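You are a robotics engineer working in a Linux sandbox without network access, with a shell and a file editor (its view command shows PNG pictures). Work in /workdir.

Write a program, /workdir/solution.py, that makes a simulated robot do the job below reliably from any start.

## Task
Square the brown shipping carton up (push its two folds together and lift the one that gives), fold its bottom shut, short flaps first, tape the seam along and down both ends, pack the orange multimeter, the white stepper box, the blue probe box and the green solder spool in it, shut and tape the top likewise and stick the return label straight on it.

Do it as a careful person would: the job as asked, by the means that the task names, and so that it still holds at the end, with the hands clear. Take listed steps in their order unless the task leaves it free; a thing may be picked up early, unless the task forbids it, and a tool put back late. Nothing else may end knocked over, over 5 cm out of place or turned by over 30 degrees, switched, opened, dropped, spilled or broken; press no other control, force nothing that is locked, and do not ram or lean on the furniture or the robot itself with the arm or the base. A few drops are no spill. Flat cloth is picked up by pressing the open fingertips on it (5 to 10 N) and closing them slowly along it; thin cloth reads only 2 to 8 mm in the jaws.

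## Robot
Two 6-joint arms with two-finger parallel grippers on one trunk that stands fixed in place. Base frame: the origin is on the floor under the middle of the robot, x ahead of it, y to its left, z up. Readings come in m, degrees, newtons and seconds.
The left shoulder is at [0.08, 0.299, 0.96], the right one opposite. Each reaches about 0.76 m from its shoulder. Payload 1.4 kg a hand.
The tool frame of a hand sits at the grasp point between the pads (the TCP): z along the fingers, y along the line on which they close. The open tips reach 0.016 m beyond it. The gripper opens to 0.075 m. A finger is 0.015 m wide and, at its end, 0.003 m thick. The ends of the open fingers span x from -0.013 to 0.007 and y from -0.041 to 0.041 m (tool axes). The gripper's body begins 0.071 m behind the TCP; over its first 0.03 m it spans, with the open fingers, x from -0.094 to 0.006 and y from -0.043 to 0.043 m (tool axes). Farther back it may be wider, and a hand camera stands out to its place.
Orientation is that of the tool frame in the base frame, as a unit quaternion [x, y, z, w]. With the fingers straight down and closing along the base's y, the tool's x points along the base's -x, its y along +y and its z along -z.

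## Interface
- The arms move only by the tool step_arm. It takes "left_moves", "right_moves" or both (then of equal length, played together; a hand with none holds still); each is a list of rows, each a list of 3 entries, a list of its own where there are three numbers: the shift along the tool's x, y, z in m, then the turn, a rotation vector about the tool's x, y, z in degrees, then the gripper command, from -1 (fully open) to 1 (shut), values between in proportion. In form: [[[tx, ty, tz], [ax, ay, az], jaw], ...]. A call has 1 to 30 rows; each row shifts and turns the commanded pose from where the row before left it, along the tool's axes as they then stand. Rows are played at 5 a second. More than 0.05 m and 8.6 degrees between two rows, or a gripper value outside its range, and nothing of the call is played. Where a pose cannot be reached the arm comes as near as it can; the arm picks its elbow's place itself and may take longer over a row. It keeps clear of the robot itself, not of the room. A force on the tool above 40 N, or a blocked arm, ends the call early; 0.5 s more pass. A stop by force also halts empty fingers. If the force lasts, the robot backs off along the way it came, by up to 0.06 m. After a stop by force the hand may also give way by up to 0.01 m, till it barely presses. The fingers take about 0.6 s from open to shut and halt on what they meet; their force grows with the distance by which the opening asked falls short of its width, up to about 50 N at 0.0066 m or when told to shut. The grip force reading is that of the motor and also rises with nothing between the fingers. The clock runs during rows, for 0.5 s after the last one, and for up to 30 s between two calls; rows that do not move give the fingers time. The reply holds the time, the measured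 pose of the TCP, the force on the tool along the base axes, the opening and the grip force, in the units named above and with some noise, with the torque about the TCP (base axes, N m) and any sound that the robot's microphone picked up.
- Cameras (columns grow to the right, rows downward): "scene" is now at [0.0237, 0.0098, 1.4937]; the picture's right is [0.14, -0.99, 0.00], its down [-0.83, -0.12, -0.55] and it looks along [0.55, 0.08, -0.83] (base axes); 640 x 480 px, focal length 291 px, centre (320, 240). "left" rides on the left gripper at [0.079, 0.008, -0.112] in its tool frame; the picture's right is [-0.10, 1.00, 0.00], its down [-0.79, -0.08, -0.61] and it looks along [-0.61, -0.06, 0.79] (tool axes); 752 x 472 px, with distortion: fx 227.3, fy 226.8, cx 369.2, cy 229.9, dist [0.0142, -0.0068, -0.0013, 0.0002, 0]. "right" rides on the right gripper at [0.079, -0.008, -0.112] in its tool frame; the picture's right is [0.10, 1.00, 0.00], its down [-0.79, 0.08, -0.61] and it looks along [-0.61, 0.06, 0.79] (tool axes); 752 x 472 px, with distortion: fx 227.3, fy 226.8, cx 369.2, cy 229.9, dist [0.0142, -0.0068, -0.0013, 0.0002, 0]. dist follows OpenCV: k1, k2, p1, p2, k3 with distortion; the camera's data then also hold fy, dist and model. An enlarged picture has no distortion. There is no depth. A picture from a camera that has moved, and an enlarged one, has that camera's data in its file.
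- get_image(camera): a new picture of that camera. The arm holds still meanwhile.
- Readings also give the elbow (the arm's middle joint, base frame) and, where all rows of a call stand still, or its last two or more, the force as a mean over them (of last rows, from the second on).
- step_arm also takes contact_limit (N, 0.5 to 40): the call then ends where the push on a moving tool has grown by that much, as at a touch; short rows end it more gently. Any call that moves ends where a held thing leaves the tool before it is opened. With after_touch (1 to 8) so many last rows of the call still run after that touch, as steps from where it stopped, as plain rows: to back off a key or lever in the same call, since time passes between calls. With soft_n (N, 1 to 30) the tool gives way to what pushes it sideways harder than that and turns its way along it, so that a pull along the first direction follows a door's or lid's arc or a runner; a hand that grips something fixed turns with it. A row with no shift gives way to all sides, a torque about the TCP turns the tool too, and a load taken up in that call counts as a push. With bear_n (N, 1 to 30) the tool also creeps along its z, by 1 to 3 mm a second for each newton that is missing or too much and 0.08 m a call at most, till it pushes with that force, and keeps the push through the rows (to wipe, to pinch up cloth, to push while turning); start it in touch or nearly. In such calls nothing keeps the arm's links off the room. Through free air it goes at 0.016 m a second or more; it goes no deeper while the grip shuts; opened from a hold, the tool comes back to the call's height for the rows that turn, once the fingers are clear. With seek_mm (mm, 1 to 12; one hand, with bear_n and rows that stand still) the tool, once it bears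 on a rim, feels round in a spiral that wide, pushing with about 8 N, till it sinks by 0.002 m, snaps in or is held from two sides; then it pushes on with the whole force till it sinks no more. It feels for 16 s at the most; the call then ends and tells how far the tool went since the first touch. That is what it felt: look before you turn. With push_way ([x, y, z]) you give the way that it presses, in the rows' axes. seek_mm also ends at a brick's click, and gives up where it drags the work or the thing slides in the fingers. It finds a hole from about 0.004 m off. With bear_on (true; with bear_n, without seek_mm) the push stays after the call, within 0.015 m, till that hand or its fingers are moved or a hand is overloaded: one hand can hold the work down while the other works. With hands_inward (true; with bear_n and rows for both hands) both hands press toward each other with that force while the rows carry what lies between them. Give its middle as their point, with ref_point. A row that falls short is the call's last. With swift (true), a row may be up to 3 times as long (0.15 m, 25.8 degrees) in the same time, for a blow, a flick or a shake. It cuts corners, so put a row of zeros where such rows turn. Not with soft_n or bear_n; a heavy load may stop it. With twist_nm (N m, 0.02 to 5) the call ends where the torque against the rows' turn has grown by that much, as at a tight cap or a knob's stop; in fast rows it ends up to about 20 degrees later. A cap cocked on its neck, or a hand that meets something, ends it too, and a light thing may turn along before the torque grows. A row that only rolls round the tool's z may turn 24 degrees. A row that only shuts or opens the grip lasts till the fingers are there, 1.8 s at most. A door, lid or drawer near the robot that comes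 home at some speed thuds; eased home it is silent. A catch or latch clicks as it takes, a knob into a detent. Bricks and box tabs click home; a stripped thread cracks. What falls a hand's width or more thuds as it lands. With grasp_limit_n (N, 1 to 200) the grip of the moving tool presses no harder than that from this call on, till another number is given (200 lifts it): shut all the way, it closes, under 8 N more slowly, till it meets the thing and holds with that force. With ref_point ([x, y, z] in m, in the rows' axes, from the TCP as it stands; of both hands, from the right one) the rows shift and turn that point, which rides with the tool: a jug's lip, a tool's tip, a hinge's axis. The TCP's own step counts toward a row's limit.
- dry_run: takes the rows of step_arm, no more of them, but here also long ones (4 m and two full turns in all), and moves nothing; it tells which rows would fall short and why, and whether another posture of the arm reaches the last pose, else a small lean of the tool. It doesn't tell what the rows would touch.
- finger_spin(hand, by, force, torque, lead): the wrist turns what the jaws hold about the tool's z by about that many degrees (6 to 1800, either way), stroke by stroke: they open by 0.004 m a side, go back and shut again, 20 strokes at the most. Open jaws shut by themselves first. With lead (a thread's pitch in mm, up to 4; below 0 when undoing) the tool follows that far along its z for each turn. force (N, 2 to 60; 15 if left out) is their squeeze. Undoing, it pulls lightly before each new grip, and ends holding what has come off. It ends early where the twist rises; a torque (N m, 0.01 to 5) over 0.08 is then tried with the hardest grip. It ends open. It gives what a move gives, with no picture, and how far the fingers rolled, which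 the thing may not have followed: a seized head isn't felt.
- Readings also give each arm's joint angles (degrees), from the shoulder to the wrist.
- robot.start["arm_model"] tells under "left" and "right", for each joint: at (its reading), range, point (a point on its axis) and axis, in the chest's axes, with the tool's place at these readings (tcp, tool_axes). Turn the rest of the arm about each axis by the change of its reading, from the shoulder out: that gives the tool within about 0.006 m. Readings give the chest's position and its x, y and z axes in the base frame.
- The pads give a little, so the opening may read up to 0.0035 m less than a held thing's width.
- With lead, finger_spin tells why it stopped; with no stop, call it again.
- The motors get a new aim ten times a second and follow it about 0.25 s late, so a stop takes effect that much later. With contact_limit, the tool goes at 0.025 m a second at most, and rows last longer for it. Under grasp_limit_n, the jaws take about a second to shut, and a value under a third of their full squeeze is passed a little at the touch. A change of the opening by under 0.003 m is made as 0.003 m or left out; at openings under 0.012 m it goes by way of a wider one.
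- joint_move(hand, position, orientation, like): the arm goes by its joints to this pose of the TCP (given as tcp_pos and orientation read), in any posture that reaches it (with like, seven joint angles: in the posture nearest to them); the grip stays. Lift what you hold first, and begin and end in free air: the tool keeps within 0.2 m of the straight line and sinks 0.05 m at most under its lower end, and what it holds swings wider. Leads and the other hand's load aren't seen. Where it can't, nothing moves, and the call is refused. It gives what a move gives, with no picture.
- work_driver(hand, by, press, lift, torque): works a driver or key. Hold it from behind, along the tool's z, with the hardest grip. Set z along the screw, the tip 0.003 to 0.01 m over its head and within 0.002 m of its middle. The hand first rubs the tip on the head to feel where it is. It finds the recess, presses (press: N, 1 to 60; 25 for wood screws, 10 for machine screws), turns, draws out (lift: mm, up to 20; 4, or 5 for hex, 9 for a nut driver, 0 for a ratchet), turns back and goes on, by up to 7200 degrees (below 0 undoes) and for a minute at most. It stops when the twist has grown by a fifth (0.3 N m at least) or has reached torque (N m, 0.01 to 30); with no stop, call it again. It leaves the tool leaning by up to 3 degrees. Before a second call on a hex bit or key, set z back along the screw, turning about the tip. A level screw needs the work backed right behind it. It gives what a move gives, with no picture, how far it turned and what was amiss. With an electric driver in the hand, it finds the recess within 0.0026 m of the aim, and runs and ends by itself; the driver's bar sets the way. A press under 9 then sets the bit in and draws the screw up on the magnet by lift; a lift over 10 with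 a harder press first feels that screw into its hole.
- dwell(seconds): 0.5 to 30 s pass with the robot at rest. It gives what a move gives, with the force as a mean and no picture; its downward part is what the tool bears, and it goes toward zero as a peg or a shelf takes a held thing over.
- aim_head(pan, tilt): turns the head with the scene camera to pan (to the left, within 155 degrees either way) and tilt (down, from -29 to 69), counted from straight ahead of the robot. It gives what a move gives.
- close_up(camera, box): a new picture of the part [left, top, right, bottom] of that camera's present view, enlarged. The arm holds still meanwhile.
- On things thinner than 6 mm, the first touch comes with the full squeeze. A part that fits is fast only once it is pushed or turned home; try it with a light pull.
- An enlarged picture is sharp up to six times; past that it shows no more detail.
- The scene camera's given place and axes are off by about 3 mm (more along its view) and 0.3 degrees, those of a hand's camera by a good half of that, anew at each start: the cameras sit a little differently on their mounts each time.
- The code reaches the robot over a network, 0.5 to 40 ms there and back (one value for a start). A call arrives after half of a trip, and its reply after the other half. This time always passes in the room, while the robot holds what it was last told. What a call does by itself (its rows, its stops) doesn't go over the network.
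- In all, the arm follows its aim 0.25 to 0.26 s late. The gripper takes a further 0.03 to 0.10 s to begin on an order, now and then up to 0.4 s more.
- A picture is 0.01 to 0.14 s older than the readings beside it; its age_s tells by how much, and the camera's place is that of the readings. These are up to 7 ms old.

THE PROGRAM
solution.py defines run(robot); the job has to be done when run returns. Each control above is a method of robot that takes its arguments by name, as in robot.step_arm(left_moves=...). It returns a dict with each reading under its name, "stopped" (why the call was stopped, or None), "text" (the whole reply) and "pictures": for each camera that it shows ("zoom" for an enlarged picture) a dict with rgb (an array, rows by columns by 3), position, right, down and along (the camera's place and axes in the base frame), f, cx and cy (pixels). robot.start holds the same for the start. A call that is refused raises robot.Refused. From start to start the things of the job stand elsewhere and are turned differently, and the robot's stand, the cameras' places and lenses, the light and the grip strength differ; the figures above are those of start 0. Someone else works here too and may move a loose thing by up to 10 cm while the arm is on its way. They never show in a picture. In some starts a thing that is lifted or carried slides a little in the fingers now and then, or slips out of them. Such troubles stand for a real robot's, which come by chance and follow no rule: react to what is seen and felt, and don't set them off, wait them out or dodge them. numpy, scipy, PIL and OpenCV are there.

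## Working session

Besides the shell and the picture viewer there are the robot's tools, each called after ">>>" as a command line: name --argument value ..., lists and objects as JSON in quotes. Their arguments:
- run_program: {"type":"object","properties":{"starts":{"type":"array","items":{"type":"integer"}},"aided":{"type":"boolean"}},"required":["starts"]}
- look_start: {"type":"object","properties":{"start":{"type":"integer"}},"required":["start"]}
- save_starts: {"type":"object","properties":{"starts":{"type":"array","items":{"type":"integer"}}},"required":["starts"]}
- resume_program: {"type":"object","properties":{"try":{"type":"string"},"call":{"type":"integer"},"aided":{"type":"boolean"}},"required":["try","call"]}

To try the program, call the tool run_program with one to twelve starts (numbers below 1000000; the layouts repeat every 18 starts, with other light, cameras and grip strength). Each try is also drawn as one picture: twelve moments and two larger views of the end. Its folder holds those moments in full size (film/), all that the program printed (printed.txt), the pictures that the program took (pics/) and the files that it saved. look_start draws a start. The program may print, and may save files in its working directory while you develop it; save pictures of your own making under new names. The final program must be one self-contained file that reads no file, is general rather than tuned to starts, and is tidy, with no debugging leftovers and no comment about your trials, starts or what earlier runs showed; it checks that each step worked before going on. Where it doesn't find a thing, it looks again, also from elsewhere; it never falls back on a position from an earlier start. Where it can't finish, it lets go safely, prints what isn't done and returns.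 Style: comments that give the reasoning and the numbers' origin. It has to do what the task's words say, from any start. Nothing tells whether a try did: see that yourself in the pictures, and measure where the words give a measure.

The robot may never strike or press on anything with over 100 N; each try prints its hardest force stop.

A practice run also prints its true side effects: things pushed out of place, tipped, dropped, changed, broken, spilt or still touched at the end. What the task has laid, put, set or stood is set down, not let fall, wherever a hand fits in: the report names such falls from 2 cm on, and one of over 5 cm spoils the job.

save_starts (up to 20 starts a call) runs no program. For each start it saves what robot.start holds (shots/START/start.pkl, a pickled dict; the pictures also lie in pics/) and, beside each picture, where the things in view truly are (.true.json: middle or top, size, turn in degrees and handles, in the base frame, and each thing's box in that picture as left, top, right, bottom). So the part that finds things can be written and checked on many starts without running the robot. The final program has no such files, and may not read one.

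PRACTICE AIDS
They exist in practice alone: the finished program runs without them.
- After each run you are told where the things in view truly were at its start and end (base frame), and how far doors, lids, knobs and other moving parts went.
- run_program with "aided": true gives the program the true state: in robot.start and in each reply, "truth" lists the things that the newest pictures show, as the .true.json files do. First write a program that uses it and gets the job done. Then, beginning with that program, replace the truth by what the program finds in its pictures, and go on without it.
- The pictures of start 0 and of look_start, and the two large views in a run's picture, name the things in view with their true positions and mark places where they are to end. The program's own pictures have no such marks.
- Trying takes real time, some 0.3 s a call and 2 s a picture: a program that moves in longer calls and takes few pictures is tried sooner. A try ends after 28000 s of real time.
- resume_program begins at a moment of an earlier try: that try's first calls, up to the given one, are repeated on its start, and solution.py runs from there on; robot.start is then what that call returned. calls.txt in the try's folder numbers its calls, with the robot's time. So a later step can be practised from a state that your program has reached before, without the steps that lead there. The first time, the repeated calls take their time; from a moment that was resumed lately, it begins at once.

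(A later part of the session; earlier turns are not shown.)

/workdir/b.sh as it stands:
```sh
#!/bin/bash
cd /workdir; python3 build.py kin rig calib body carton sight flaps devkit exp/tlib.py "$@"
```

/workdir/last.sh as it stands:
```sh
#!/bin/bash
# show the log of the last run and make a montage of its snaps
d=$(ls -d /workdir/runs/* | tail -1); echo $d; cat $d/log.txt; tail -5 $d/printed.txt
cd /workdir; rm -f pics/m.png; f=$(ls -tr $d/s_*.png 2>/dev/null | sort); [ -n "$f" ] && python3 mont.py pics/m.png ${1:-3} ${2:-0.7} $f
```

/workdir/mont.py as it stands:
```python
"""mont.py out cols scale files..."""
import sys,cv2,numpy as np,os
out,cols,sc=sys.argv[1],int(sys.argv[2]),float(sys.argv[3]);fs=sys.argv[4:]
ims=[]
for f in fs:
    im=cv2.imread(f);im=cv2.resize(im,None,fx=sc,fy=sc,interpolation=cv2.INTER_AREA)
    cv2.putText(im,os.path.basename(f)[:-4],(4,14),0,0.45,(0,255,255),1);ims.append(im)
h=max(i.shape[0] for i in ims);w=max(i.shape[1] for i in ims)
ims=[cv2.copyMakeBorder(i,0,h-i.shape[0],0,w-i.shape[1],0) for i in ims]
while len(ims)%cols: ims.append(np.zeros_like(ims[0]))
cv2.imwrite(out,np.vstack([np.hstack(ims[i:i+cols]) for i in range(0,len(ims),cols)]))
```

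```bash
cd /workdir && ./last.sh 3 0.5 | sed 's/np.float64//g'
```

```text
/workdir/runs/069_start0
   seen [ 0.515  -0.0336] 2.6 {} 0.92
   true 413 ([0.436, -0.036, 0.861], -88.0, 90) 
F6 421 ([0.436, -0.038, 0.861], -88.0, 90) lbf=90 lw=87 fbf=90 rbf=90 rw=87
10 0.881 [('f', 0.861, 90), ('l', 0.861, ''), ('r', 0.861, '')]
20 0.889 [('f', 0.861, 90), ('l', 0.861, ''), ('r', 0.861, '')]
30 0.892 [('f', 0.861, 90), ('l', 0.861, ''), ('r', 0.861, '')]
45 0.889 [('f', 0.861, 90), ('l', 0.861, ''), ('b', 0.861, ''), ('r', 0.861, '')]
60 0.877 [('f', 0.861, 90), ('l', 0.861, ''), ('b', 0.861, ''), ('r', 0.861, '')]
75 0.855 [('f', 0.861, 90), ('l', 0.861, ''), ('r', 0.861, '')]
90 0.819 [('f', 0.861, 90), ('l', 0.861, ''), ('r', 0.861, '')]
free 440 ([0.451, -0.008, 0.875], -87.0, 90) lbf=90 lw=87 fbf=90 kbf=90 rbf=90 rw=87
   seen [ 0.5698 -0.0152] 3.9 {} 0.82
   true 445 ([0.449, -0.025, 0.861], -87.0, 90) 
CHECKPOINT lying call 446 t 476.6
```

View /workdir/pics/m.png

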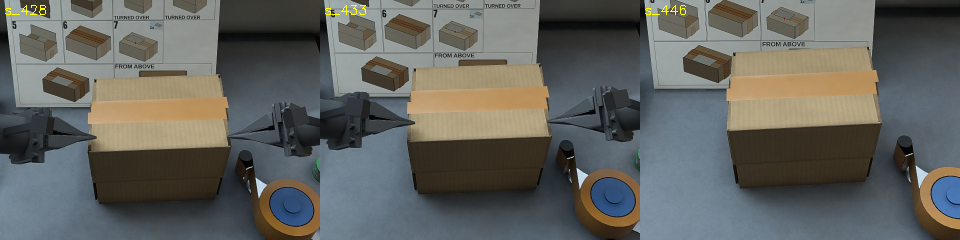

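```bash
cd /workdir && sed -e 's/F=10$/F=17/' -e "s/log(p,round(C\[2,3\],3),\[(k\[0\],t\['centre'\]\[2\],t\['tilt'\] if 'tilt' in t else '') for k,t in T.items() if k.endswith('wall')\],.*/log(p,round(C[2,3],3),T['left wall']['centre'][2],T.get('front wall',{}).get('tilt'),g.force('left'),g.force('right'))/" exp/e35.py > exp/e36.py; grep -c 'F=17' exp/e36.py; ./b.sh exp/gunlib.py exp/tn.py exp/e36.py
```

```text
1
```

>>> resume_program --try "063_start0" --call 411 --aided true

```text
start 0: the program ran to its end; ended at 480 s after 42 calls; force stops 0; side effects: none; picture: runs/070_start0/film.png
truly, at the start (base frame, m): brown shipping carton middle [0.487, 0.125, 0.742], turned -90.0 degrees; orange multimeter middle [0.372, 0.333, 0.755], turned 164.0 degrees; brown shipping carton inside top [0.447, 0.125, 0.818], turned -90.0 degrees; white stepper box middle [0.362, 0.445, 0.759], turned -40.0 degrees; blue probe box middle [0.495, 0.316, 0.752], turned -167.0 degrees; green solder spool middle [0.492, -0.36, 0.754], turned -75.0 degrees; return label middle [0.597, 0.36, 0.815], turned -90.0 degrees; brown shipping carton back bottom flap middle [0.403, -0.025, 0.751], turned to 0.0 degrees (shut 90.0, open 0.0); brown shipping carton left bottom flap middle [0.407, 0.16, 0.748], turned to 0.0 degrees (shut 90.0, open 0.0); brown shipping carton front bottom flap middle [0.403, 0.125, 0.742], turned to 0.0 degrees (shut 90.0, open 0.0); brown shipping carton back wall middle [0.487, -0.025, 0.751], turned to 178.0 degrees (shut 90.0, open 0.0); brown shipping carton left wall middle [0.487, 0.16, 0.748], turned to 2.0 degrees (shut 90.0, open 0.0); brown shipping carton left top flap middle [0.567, 0.16, 0.748], turned to 0.0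 degrees (shut 90.0, open 0.0); brown shipping carton back top flap middle [0.571, -0.025, 0.751], turned to 0.0 degrees (shut 90.0, open 0.0); white sleeve middle [0.399, 0.586, 0.762], turned 90.0 degrees; label feeder middle [0.623, 0.36, 0.777], turned -90.0 degrees
truly, at the end (base frame, m): brown shipping carton middle [0.392, -0.03, 0.861], turned -84.0 degrees; orange multimeter middle [0.372, 0.333, 0.755], turned 164.0 degrees; brown shipping carton inside top [0.468, -0.023, 0.901], turned -84.0 degrees; white stepper box middle [0.362, 0.445, 0.759], turned -40.0 degrees; blue probe box middle [0.495, 0.316, 0.752], turned -167.0 degrees; green solder spool middle [0.492, -0.36, 0.754], turned -75.0 degrees; return label middle [0.597, 0.36, 0.815], turned -90.0 degrees; white sleeve middle [0.399, 0.586, 0.762], turned 90.0 degrees; white sleeve middle [0.399, 0.612, 0.762], turned 90.0 degrees; white sleeve middle [0.399, 0.638, 0.762], turned 90.0 degrees; white sleeve middle [0.399, 0.664, 0.762], turned 90.0 degrees; digit tube middle [0.457, -0.565, 0.778], turned -104.0 degrees; digit tube middle [0.457, -0.519, 0.778], turned -82.0 degrees; digit tube middle [0.457, -0.611, 0.778], turned -65.0 degrees; ball castor middle [0.444, 0.625, 0.765], turned -90.0 degrees; red thumb nut middle [0.358, 0.734, 0.746], turned -90.0 degrees
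truly, parts that move: brown shipping carton back bottom flap turns from 90 (shut) to 0 (open) degrees: 0 at the start, 0 to 90.1 on the way, 90 at the end; brown shipping carton left bottom flap turns from 90 (shut) to 0 (open) degrees: 0 at the start, 0 to 89.9 on the way, 89.8 at the end; brown shipping carton front bottom flap turns from 90 (shut) to 0 (open) degrees: 0 at the start, 0 to 90.2 on the way, 90.1 at the end; brown shipping carton back wall turns from 90 (shut) to 0 (open) degrees: 178 at the start, 92.6 to 178 on the way, 92.6 at the end; brown shipping carton left wall turns from 90 (shut) to 0 (open) degrees: 2 at the start, 2 to 87.4 on the way, 87.4 at the end; brown shipping carton left top flap turns from 90 (shut) to 0 (open) degrees: 0 at the start, 0 to 0 on the way, -0 at the end; brown shipping carton back top flap turns from 90 (shut) to 0 (open) degrees: 0 at the start, 0 to 0 on the way, 0 at the end; brown shipping carton right bottom flap turns from 90 (shut) to 0 (open) degrees: 89.9 at the start, 89.8 to 89.9 on the way, 89.8 at the end
```

```bash
cd /workdir && ./last.sh 3 0.5 | sed 's/np.float64//g'
```

```text
/workdir/runs/070_start0
   seen [ 0.515  -0.0336] 2.6 {} 0.92
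   true 413 ([0.436, -0.036, 0.861], -88.0, 90) 
F17 420 ([0.437, -0.035, 0.862], -88.0, 90) lbf=90 lw=87 fbf=90 kbf=90 kw=93 rbf=90 rw=87
0 0.882 0.876 91 [ 4.7 15.2 -6.9] [  6.7 -16.6  -6.2]
5 0.893 0.885 95 [ 4.6 15.2 -7.9] [  1.7 -14.5  -5.1]
10 0.898 0.895 100 [ 0.9 15.9 -7. ] [  0.  -14.6  -5.6]
15 0.903 0.901 105 [-2.1 15.5 -6.5] [  0.4 -13.6  -5.9]
22 0.907 0.908 112 [-2.1 17.2 -4.7] [  0.2 -14.8  -5.6]
30 0.909 0.871 90 [-2.9 14.5 -4.3] [  0.4 -13.7  -5.9]
45 0.906 0.869 90 [-3.6 13.7 -2.8] [ -7.3 -11.8   0.5]
60 0.894 0.868 90 [-9.6 12.7  2.2] [-6.9 -9.9  2.8]
75 0.872 0.861 90 [-8.1 11.9  7.4] [-10.6 -10.    2.2]
90 0.839 0.861 90 [-7.8  7.3 11. ] [-10.8  -9.6   3.5]
90 0.819 0.861 90 [-5.4 11.1 14.1] [-11.7 -11.3   9.1]
free 447 ([0.395, -0.013, 0.876], -85.0, 90) lbf=90 lw=87 fbf=90 kbf=90 kw=93 rbf=90 rw=87
   seen [ 0.5149 -0.018 ] 5.6 {} 0.74
   true 452 ([0.392, -0.03, 0.861], -84.0, 90) 
CHECKPOINT lying call 453 t 480.2
```

```bash
cd /workdir && ls && wc -l src/*.py exp/*.py && cat b.sh last.sh && cat src/kin.py src/rig.py
```

```text
b.sh
boxfit.py
build.py
dev.py
exp
fitm.py
fitm2.py
handview.py
kin_test.py
last.sh
lay.py
match.py
mont.py
o0.txt
o1.txt
pfit.py
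pics
runs
sfm.py
shots
solution.py
src
src_old1
start0
stiff.py
t1.py
t10.py
t11.py
t12.py
t13.py
t14.py
t15.py
t16.py
t2.py
t3.py
t4.py
t5.py
t6.py
t7.py
t8.py
t9.py
truthtab.py
tt2.py
world.py
    60 src/body.py
   109 src/calib.py
    61 src/carton.py
    72 src/devkit.py
    40 src/flaps.py
   118 src/kin.py
   238 src/rig.py
   110 src/sight.py
   176 exp/boxlib.py
    41 exp/boxlib2.py
    34 exp/e1.py
    10 exp/e10.py
    19 exp/e11.py
    23 exp/e12.py
    43 exp/e13.py
    26 exp/e14.py
     7 exp/e15.py
    20 exp/e16.py
    11 exp/e17.py
    18 exp/e18.py
    14 exp/e19.py
    30 exp/e2.py
    16 exp/e20.py
    25 exp/e21.py
    26 exp/e22.py
    32 exp/e23.py
    31 exp/e24.py
    23 exp/e25.py
    59 exp/e26.py
    45 exp/e27.py
    36 exp/e28.py
    24 exp/e29.py
    29 exp/e3.py
    30 exp/e30.py
    48 exp/e31.py
    20 exp/e32.py
     6 exp/e33.py
    18 exp/e34.py
    24 exp/e35.py
    24 exp/e36.py
    33 exp/e4.py
    16 exp/e5.py
    17 exp/e6.py
    12 exp/e7.py
    24 exp/e8.py
    23 exp/e9.py
    42 exp/flib.py
    26 exp/gunlib.py
     4 exp/sqlib.py
    32 exp/tlib.py
    49 exp/tn.py
    41 exp/tp.py
  2115 total
#!/bin/bash
cd /workdir; python3 build.py kin rig calib body carton sight flaps devkit exp/tlib.py "$@"
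#!/bin/bash
# show the log of the last run and make a montage of its snaps
d=$(ls -d /workdir/runs/* | tail -1); echo $d; cat $d/log.txt; tail -5 $d/printed.txt
cd /workdir; rm -f pics/m.png; f=$(ls -tr $d/s_*.png 2>/dev/null | sort); [ -n "$f" ] && python3 mont.py pics/m.png ${1:-3} ${2:-0.7} $f
from dataclasses import dataclass, replace
from itertools import product

import cv2
import numpy as np
from scipy.spatial.transform import Rotation

AHEAD, LEFT, UP = np.eye(3)
SIDE = {"left": 1.0, "right": -1.0}


def vec(*values):
    return np.array(values, float)


def unit(v):
    return np.asarray(v, float) / np.linalg.norm(v)


def rot(axis, degrees):
    return Rotation.from_rotvec(unit(axis) * np.radians(degrees)).as_matrix()


def rotvec(R):
    return np.degrees(Rotation.from_matrix(R).as_rotvec())


def wrap(angle, period=360.0):
    return (angle + period / 2) % period - period / 2


def pose(p=(0, 0, 0), R=None):
    T = np.eye(4)
    T[:3, 3] = p
    if R is not None:
        T[:3, :3] = R
    return T


def inv(T):
    return pose(-T[:3, :3].T @ T[:3, 3], T[:3, :3].T)


def apply(T, points):
    return np.asarray(points, float) @ T[:3, :3].T + T[:3, 3]


def shifted(T, shift):
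    return pose(shift) @ T


def axes(z, x):
    """Tool axes with the fingers along z and the camera's side (+x) as near to x as may be."""
    z = unit(z)
    x = unit(np.asarray(x, float) - z * (z @ np.asarray(x, float)))
    return np.column_stack([x, np.cross(z, x), z])


def blend(A, B, s):
    turn = Rotation.from_matrix(A[:3, :3].T @ B[:3, :3]).as_rotvec()
    return pose(A[:3, 3] + s * (B[:3, 3] - A[:3, 3]), A[:3, :3] @ Rotation.from_rotvec(turn * s).as_matrix())


# Link lengths and joint ranges, read from robot.start["arm_model"] (the same for both arms).
UPPER_ARM, FOREARM, FOREARM_RISE, WRIST_LINK, HAND, HAND_OFFSET = 0.264, 0.245, 0.060, 0.074, 0.1663, 0.044
SHOULDER_Z, YAW_AXIS_X, YAW_AXIS_Y, SHOULDER_AHEAD = 0.96, 0.06, 0.30, 0.02
JOINT_LOW = vec(-148, -88, 2, -88, 2, -118)
JOINT_HIGH = vec(173, 118, 175, 88, 178, 118)


def links(hand, q):
    """Frames of the six joints (each after its turn) and of the tool, for joint angles q."""
    s = SIDE[hand]
    steps = [((YAW_AXIS_X, s * YAW_AXIS_Y, SHOULDER_Z), (0, 0, -s), q[0]),
             ((SHOULDER_AHEAD, 0, 0), (0, 1, 0), q[1]),
             ((0, 0, UPPER_ARM), (0, 1, 0), q[2] - 90),
             ((FOREARM, 0, FOREARM_RISE), (0, 1, 0), q[3]),
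             ((WRIST_LINK, 0, 0), (0, 0, s), q[4] - 90),
             ((0, 0, 0), (-s, 0, 0), q[5])]
    T, frames = np.eye(4), []
    for offset, axis, angle in steps:
        T = T @ pose(offset, rot(axis, angle))
        frames.append(T)
    frames.append(T @ pose((HAND, 0, -HAND_OFFSET), axes((1, 0, 0), (0, 0, -1))))
    return frames


def solve_joints(hand, T):
    """Joint angles (elbow up) for a tool pose, and their least distance from a limit in degrees."""
    s = SIDE[hand]
    R = T[:3, :3]
    wrist = apply(T, (-HAND_OFFSET, 0, -HAND)) - vec(YAW_AXIS_X, s * YAW_AXIS_Y, SHOULDER_Z)
    yaw = np.degrees(np.arctan2(wrist[1], wrist[0]))
    back = rot(UP, -yaw)
    z = back @ R[:, 2]
    pitch = np.degrees(np.arctan2(-z[2], z[0]))
    pitch += 360 * (pitch < -120)
    swing = np.degrees(np.arcsin(np.clip(z[1], -1, 1)))
    x = (rot((0, 1, 0), pitch) @ rot(UP, swing)).T @ back @ R[:, 0]
    roll = np.degrees(np.arctan2(x[1], -x[2]))
    ahead = np.hypot(*wrist[:2]) - SHOULDER_AHEAD - WRIST_LINK * np.cos(np.radians(pitch))
    above = wrist[2] + WRIST_LINK * np.sin(np.radians(pitch))
    fore, reach = np.hypot(FOREARM, FOREARM_RISE), np.hypot(ahead, above)
    cos_elbow = (reach ** 2 - UPPER_ARM ** 2 - fore ** 2) / (2 * UPPER_ARM * fore)
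    bend = np.arccos(np.clip(cos_elbow, -1, 1))
    q2 = np.degrees(np.arctan2(ahead, above) - np.arctan2(fore * np.sin(bend), UPPER_ARM + fore * np.cos(bend)))
    q3 = np.degrees(bend + np.arctan2(FOREARM_RISE, FOREARM))
    q = vec(-s * yaw, q2, q3, pitch - q2 - q3 + 90, 90 + s * swing, -s * roll)
    stretch = np.degrees(bend) - 15 if cos_elbow < 1 else -15 - 1000 * (reach - UPPER_ARM - fore)
    return q, min(np.min(q - JOINT_LOW), np.min(JOINT_HIGH - q), stretch)


def joint_torques(hand, q, point, force):
    """The torque at each joint (N m) that makes the tool exert a force at a point given in the tool frame."""
    frames, s = links(hand, q), SIDE[hand]
    at = apply(frames[-1], point)
    own_axes = ((0, 0, -s), (0, 1, 0), (0, 1, 0), (0, 1, 0), (0, 0, s), (-s, 0, 0))
    return np.array([(T[:3, :3] @ axis) @ np.cross(at - T[:3, 3], force) for T, axis in zip(frames, own_axes)])
from kin import *

HANDS = ("left", "right")
OPEN, SHUT = -1.0, 1.0
MAX_OPENING = 0.075
TABLE = 0.74

# Joint friction leaves each motor this many degrees short of its command; the gears' play loses a little more.
DEAD_BAND = vec(0.5, 1.5, 1.0, 1.35, 0.9, 0.8)
SAG = vec(0, -0.25, -0.2, 0, 0, 0)
STIFFNESS = np.radians(vec(80, 80, 80, 10, 10, 10))  # N m per degree
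TIP = vec(0, 0, 0.016)
PLAY = vec(0.2, 0.07, 0.03, 0.05, 0.08, 0.06)


def jaw_for(width):
    return float(np.clip(1 - 2 * width / MAX_OPENING, -1, 1))


class Failed(Exception):
    """A step that cannot be finished."""


class Camera:
    """A picture with its pinhole model (the lens distortion is taken out)."""

    def __init__(self, picture):
        self.rgb = np.ascontiguousarray(picture["rgb"])
        self.K = np.array([[picture["f"], 0, picture["cx"] - 0.5], [0, picture.get("fy", picture["f"]), picture["cy"] - 0.5], [0, 0, 1.0]])
        if picture.get("dist") is not None and np.any(picture["dist"]):
            self.rgb = cv2.undistort(self.rgb, self.K, np.asarray(picture["dist"], float))
        R = np.column_stack([picture["right"], picture["down"], picture["along"]])
        self.T = pose(picture["position"], Rotation.from_matrix(R).as_matrix())

    def project(self, points):
        c = apply(inv(self.T), points) @ self.K.T
        return c[..., :2] / np.maximum(c[..., 2:], 1e-6)

    def own_rays(self, pixels):
        pixels = np.asarray(pixels, float)
        rays = np.concatenate([pixels, np.ones(pixels.shape[:-1] + (1,))], -1) @ np.linalg.inv(self.K).T
        return rays / np.linalg.norm(rays, axis=-1, keepdims=True)

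    def rays(self, pixels):
        return self.own_rays(pixels) @ self.T[:3, :3].T

    def on_plane(self, pixels, point, normal=UP):
        rays = self.rays(pixels)
        return self.T[:3, 3] + rays * (((np.asarray(point) - self.T[:3, 3]) @ normal) / (rays @ normal))[..., None]

    def at_height(self, pixels, z):
        return self.on_plane(pixels, (0, 0, z))


def small_pose(x):
    """A pose from a shift (m) and a rotation vector (degrees)."""
    return pose(x[:3], Rotation.from_rotvec(np.radians(x[3:6])).as_matrix())


class Arm:
    """One arm: its errors (found by calibrate) and what it was last told."""

    def __init__(self, hand, aim):
        self.hand = hand
        self.zero, self.base, self.mount = np.zeros(6), np.zeros(3), np.eye(4)
        self.aim, self.goal, self.jaw = aim, aim, OPEN
        self.heading, self.trim = np.zeros(6), np.zeros(6)
        self.push, self.push_at, self.weight, self.weight_at, self.bend = np.zeros(3), TIP, 0.0, TIP, np.zeros(6)

    def true_pose(self, q, heading):
        return pose(self.base) @ links(self.hand, q + self.zero - PLAY * heading)[-1]

    def joints_for(self, T):
        return solve_joints(self.hand, pose(-self.base) @ T)[0] - self.zero

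    def margin(self, T):
        """Degrees that the tightest joint has to spare at this true pose."""
        q, spare = solve_joints(self.hand, pose(-self.base) @ T)
        q = q - self.zero
        return min(spare + 6, np.min(q - JOINT_LOW), np.min(JOINT_HIGH - q))

    def command_for(self, T, push):
        """The pose to command so that the tool comes to rest at T: each joint is led by its dead band."""
        q = self.joints_for(T)
        change = q - self.joints_for(self.goal)
        self.heading = np.clip(self.heading + change / 0.15, -1, 1)
        self.trim = self.trim * np.exp(-np.abs(change).max() / 30)
        self.goal, self.push = T, push
        torque = joint_torques(self.hand, q, self.push_at, self.push) + joint_torques(self.hand, q, self.weight_at, self.weight * UP)
        self.bend = torque / STIFFNESS
        q = q + (DEAD_BAND + PLAY) * self.heading + SAG + self.bend + self.trim
        return links(self.hand, np.clip(q, JOINT_LOW + 0.5, JOINT_HIGH - 0.5))[-1]


class Rig:
    """The robot, moved and read in true base-frame poses."""

    def __init__(self, robot):
        self.robot, self.reply = robot, robot.start
        self.arm = {h: Arm(h, self.read(h)) for h in HANDS}
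        self.head_mount, self.offset = np.eye(4), np.zeros(3)

    def read(self, hand):
        return pose(self.reply[hand + "_tcp_pos"], Rotation.from_quat(self.reply[hand + "_orientation"]).as_matrix())

    def joints(self, hand):
        return np.array(self.reply[hand + "_joint angles"])[[0, 1, 3, 4, 5, 6]]

    def lag(self, hand):
        return solve_joints(hand, self.arm[hand].aim)[0] - self.joints(hand)

    def at(self, hand):
        """Where the tool truly is."""
        q = solve_joints(hand, self.read(hand))[0]
        return self.arm[hand].true_pose((q + self.joints(hand)) / 2, np.tanh(2 * self.lag(hand) / DEAD_BAND))

    def goal(self, hand):
        return self.arm[hand].goal

    def force(self, hand):
        return np.array(self.reply.get(hand + "_mean force", self.reply[hand + "_wrist_force"]))

    def width(self, hand):
        return self.reply[hand + "_width"]

    def move(self, paths, jaws=None, speed=0.03, turn=6.0, push=None, **options):
        """Move each hand straight through its poses (equally many), speed metres and turn degrees a row at most."""
        paths = {h: [p] if np.ndim(p) == 2 else list(p) for h, p in paths.items()}
        for h, jaw in (jaws or {}).items():
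            self.arm[h].jaw = jaw
        fine, shares = self.subdivide({h: [self.goal(h)] + paths[h] for h in paths}, speed, turn)
        aims = {}
        for h in paths:
            arm, count = self.arm[h], len(paths[h])
            wanted = np.asarray((push or {}).get(h, arm.push), float)
            pushes = np.linspace(arm.push, wanted, count + 1) if wanted.ndim == 1 else np.vstack([arm.push, wanted])
            pushes = np.column_stack([np.interp(shares, range(count + 1), part) for part in pushes.T])
            aims[h] = [arm.aim] + [arm.command_for(T, force) for T, force in zip(fine[h], pushes)]
        rows = self.subdivide(aims, 0.049, 8.4)[0]
        for first in range(0, len(next(iter(rows.values()))), 30):
            moves = {}
            for h in rows:
                arm = self.arm[h]
                moves[h + "_moves"] = []
                for T in rows[h][first:first + 30]:
                    step, arm.aim = inv(arm.aim) @ T, T
                    moves[h + "_moves"].append([step[:3, 3].tolist(), rotvec(step[:3, :3]).tolist(), arm.jaw])
            self.reply = self.robot.step_arm(**moves, **options)
            if self.reply["stopped"]:
                for h in rows:
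                    self.restart(h)
                return False
        return True

    @staticmethod
    def subdivide(paths, speed, turn):
        fine, shares = {h: [] for h in paths}, []
        for k in range(1, len(next(iter(paths.values())))):
            gaps = [inv(path[k - 1]) @ path[k] for path in paths.values()]
            count = max(max(np.linalg.norm(g[:3, 3]) / speed, np.linalg.norm(rotvec(g[:3, :3])) / turn) for g in gaps)
            count = max(1, int(np.ceil(count - 1e-6)))
            for h, path in paths.items():
                fine[h] += [blend(path[k - 1], path[k], (i + 1) / count) for i in range(count)]
            shares += [k - 1 + (i + 1) / count for i in range(count)]
        return fine, shares

    def restart(self, hand):
        """After a stop the robot goes on from where the tool stands."""
        arm = self.arm[hand]
        arm.aim = self.read(hand)
        arm.goal, arm.heading, arm.trim, arm.push = self.at(hand), np.zeros(6), np.zeros(6), np.zeros(3)

    def reach(self, paths, jaws=None, within=0.0015, **options):
        """Move as above, ease to a halt, and trim the commands until the tools stand at their goals."""
        paths = {h: [self.goal(h)] + ([p] if np.ndim(p) == 2 else list(p)) for h, p in paths.items()}
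        length = max(max(np.linalg.norm(p[-1][:3, 3] - p[-2][:3, 3]) for p in paths.values()), 1e-6)
        ease = [1 - left / length for left in (0.025, 0.01, 0.003) if left < 0.8 * length] + [1, 1]
        if not self.move({h: p[1:-1] + [blend(p[-2], p[-1], s) for s in ease] for h, p in paths.items()}, jaws, **options):
            return False
        return self.settle(*paths, within=within)

    def settle(self, *hands, within=0.0015, tries=3):
        for _ in range(tries):
            off = [h for h in hands if np.linalg.norm(self.at(h)[:3, 3] - self.goal(h)[:3, 3]) > within]
            if not off:
                break
            for h in off:
                arm = self.arm[h]
                miss = arm.joints_for(arm.goal) - arm.joints_for(self.at(h))
                # A joint that has to go on gets its miss added; one that has to turn back first crosses its dead band.
                lag, far = self.lag(h) - SAG - arm.bend, np.abs(miss) > 0.1
                onward = lag * np.sign(miss) > 0.6 * DEAD_BAND
                change = np.where(far, np.where(onward, miss, miss + 0.9 * DEAD_BAND * np.sign(miss) - lag), 0)
                heading = np.where(far, np.sign(miss), arm.heading)
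                arm.trim = np.clip(arm.trim + change - (DEAD_BAND + PLAY) * (heading - arm.heading), -3, 3)
                arm.heading = heading
            if not self.move({h: [self.goal(h)] * 3 for h in off}):
                return False
        return True

    def swing(self, hand, T):
        """A long way through free air, by the joints."""
        arm = self.arm[hand]
        arm.trim = np.zeros(6)
        aim = arm.command_for(T, np.zeros(3))
        self.reply = self.robot.joint_move(hand=hand, position=aim[:3, 3].tolist(), orientation=Rotation.from_matrix(aim[:3, :3]).as_quat().tolist(),
                                           like=np.insert(arm.joints_for(T), 2, 0.0).tolist())
        arm.aim = aim
        if self.reply["stopped"]:
            self.restart(hand)

    def shift_frame(self, shift):
        """Count all places from now on as this much farther along the base's axes."""
        self.offset = self.offset + shift
        for arm in self.arm.values():
            arm.base, arm.goal = arm.base + shift, pose(shift) @ arm.goal

    def grip(self, hand, jaw, **options):
        self.move({hand: [self.goal(hand)] * 3}, {hand: jaw}, **options)
        return self.width(hand)

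    def look(self, name, box=None):
        """A picture, or an enlarged part of it, with the camera's true pose."""
        if box is None:
            cam = Camera(self.robot.get_image(camera=name)["pictures"][name])
        else:
            cam = Camera(self.robot.close_up(camera=name, box=[int(round(v)) for v in box])["pictures"]["zoom"])
        if name == "scene":
            cam.T = pose(self.offset) @ cam.T @ self.head_mount
        else:
            cam.T = self.at(name) @ inv(self.read(name)) @ cam.T @ self.arm[name].mount
        return cam


def tool(tip, along, camera_side=(-1, 0, -1), lead=0.016):
    """The tool pose that puts the fingertips (lead beyond the TCP) at tip, pointing along."""
    R = axes(along, camera_side)
    return pose(np.asarray(tip, float) - lead * R[:, 2], R)
```

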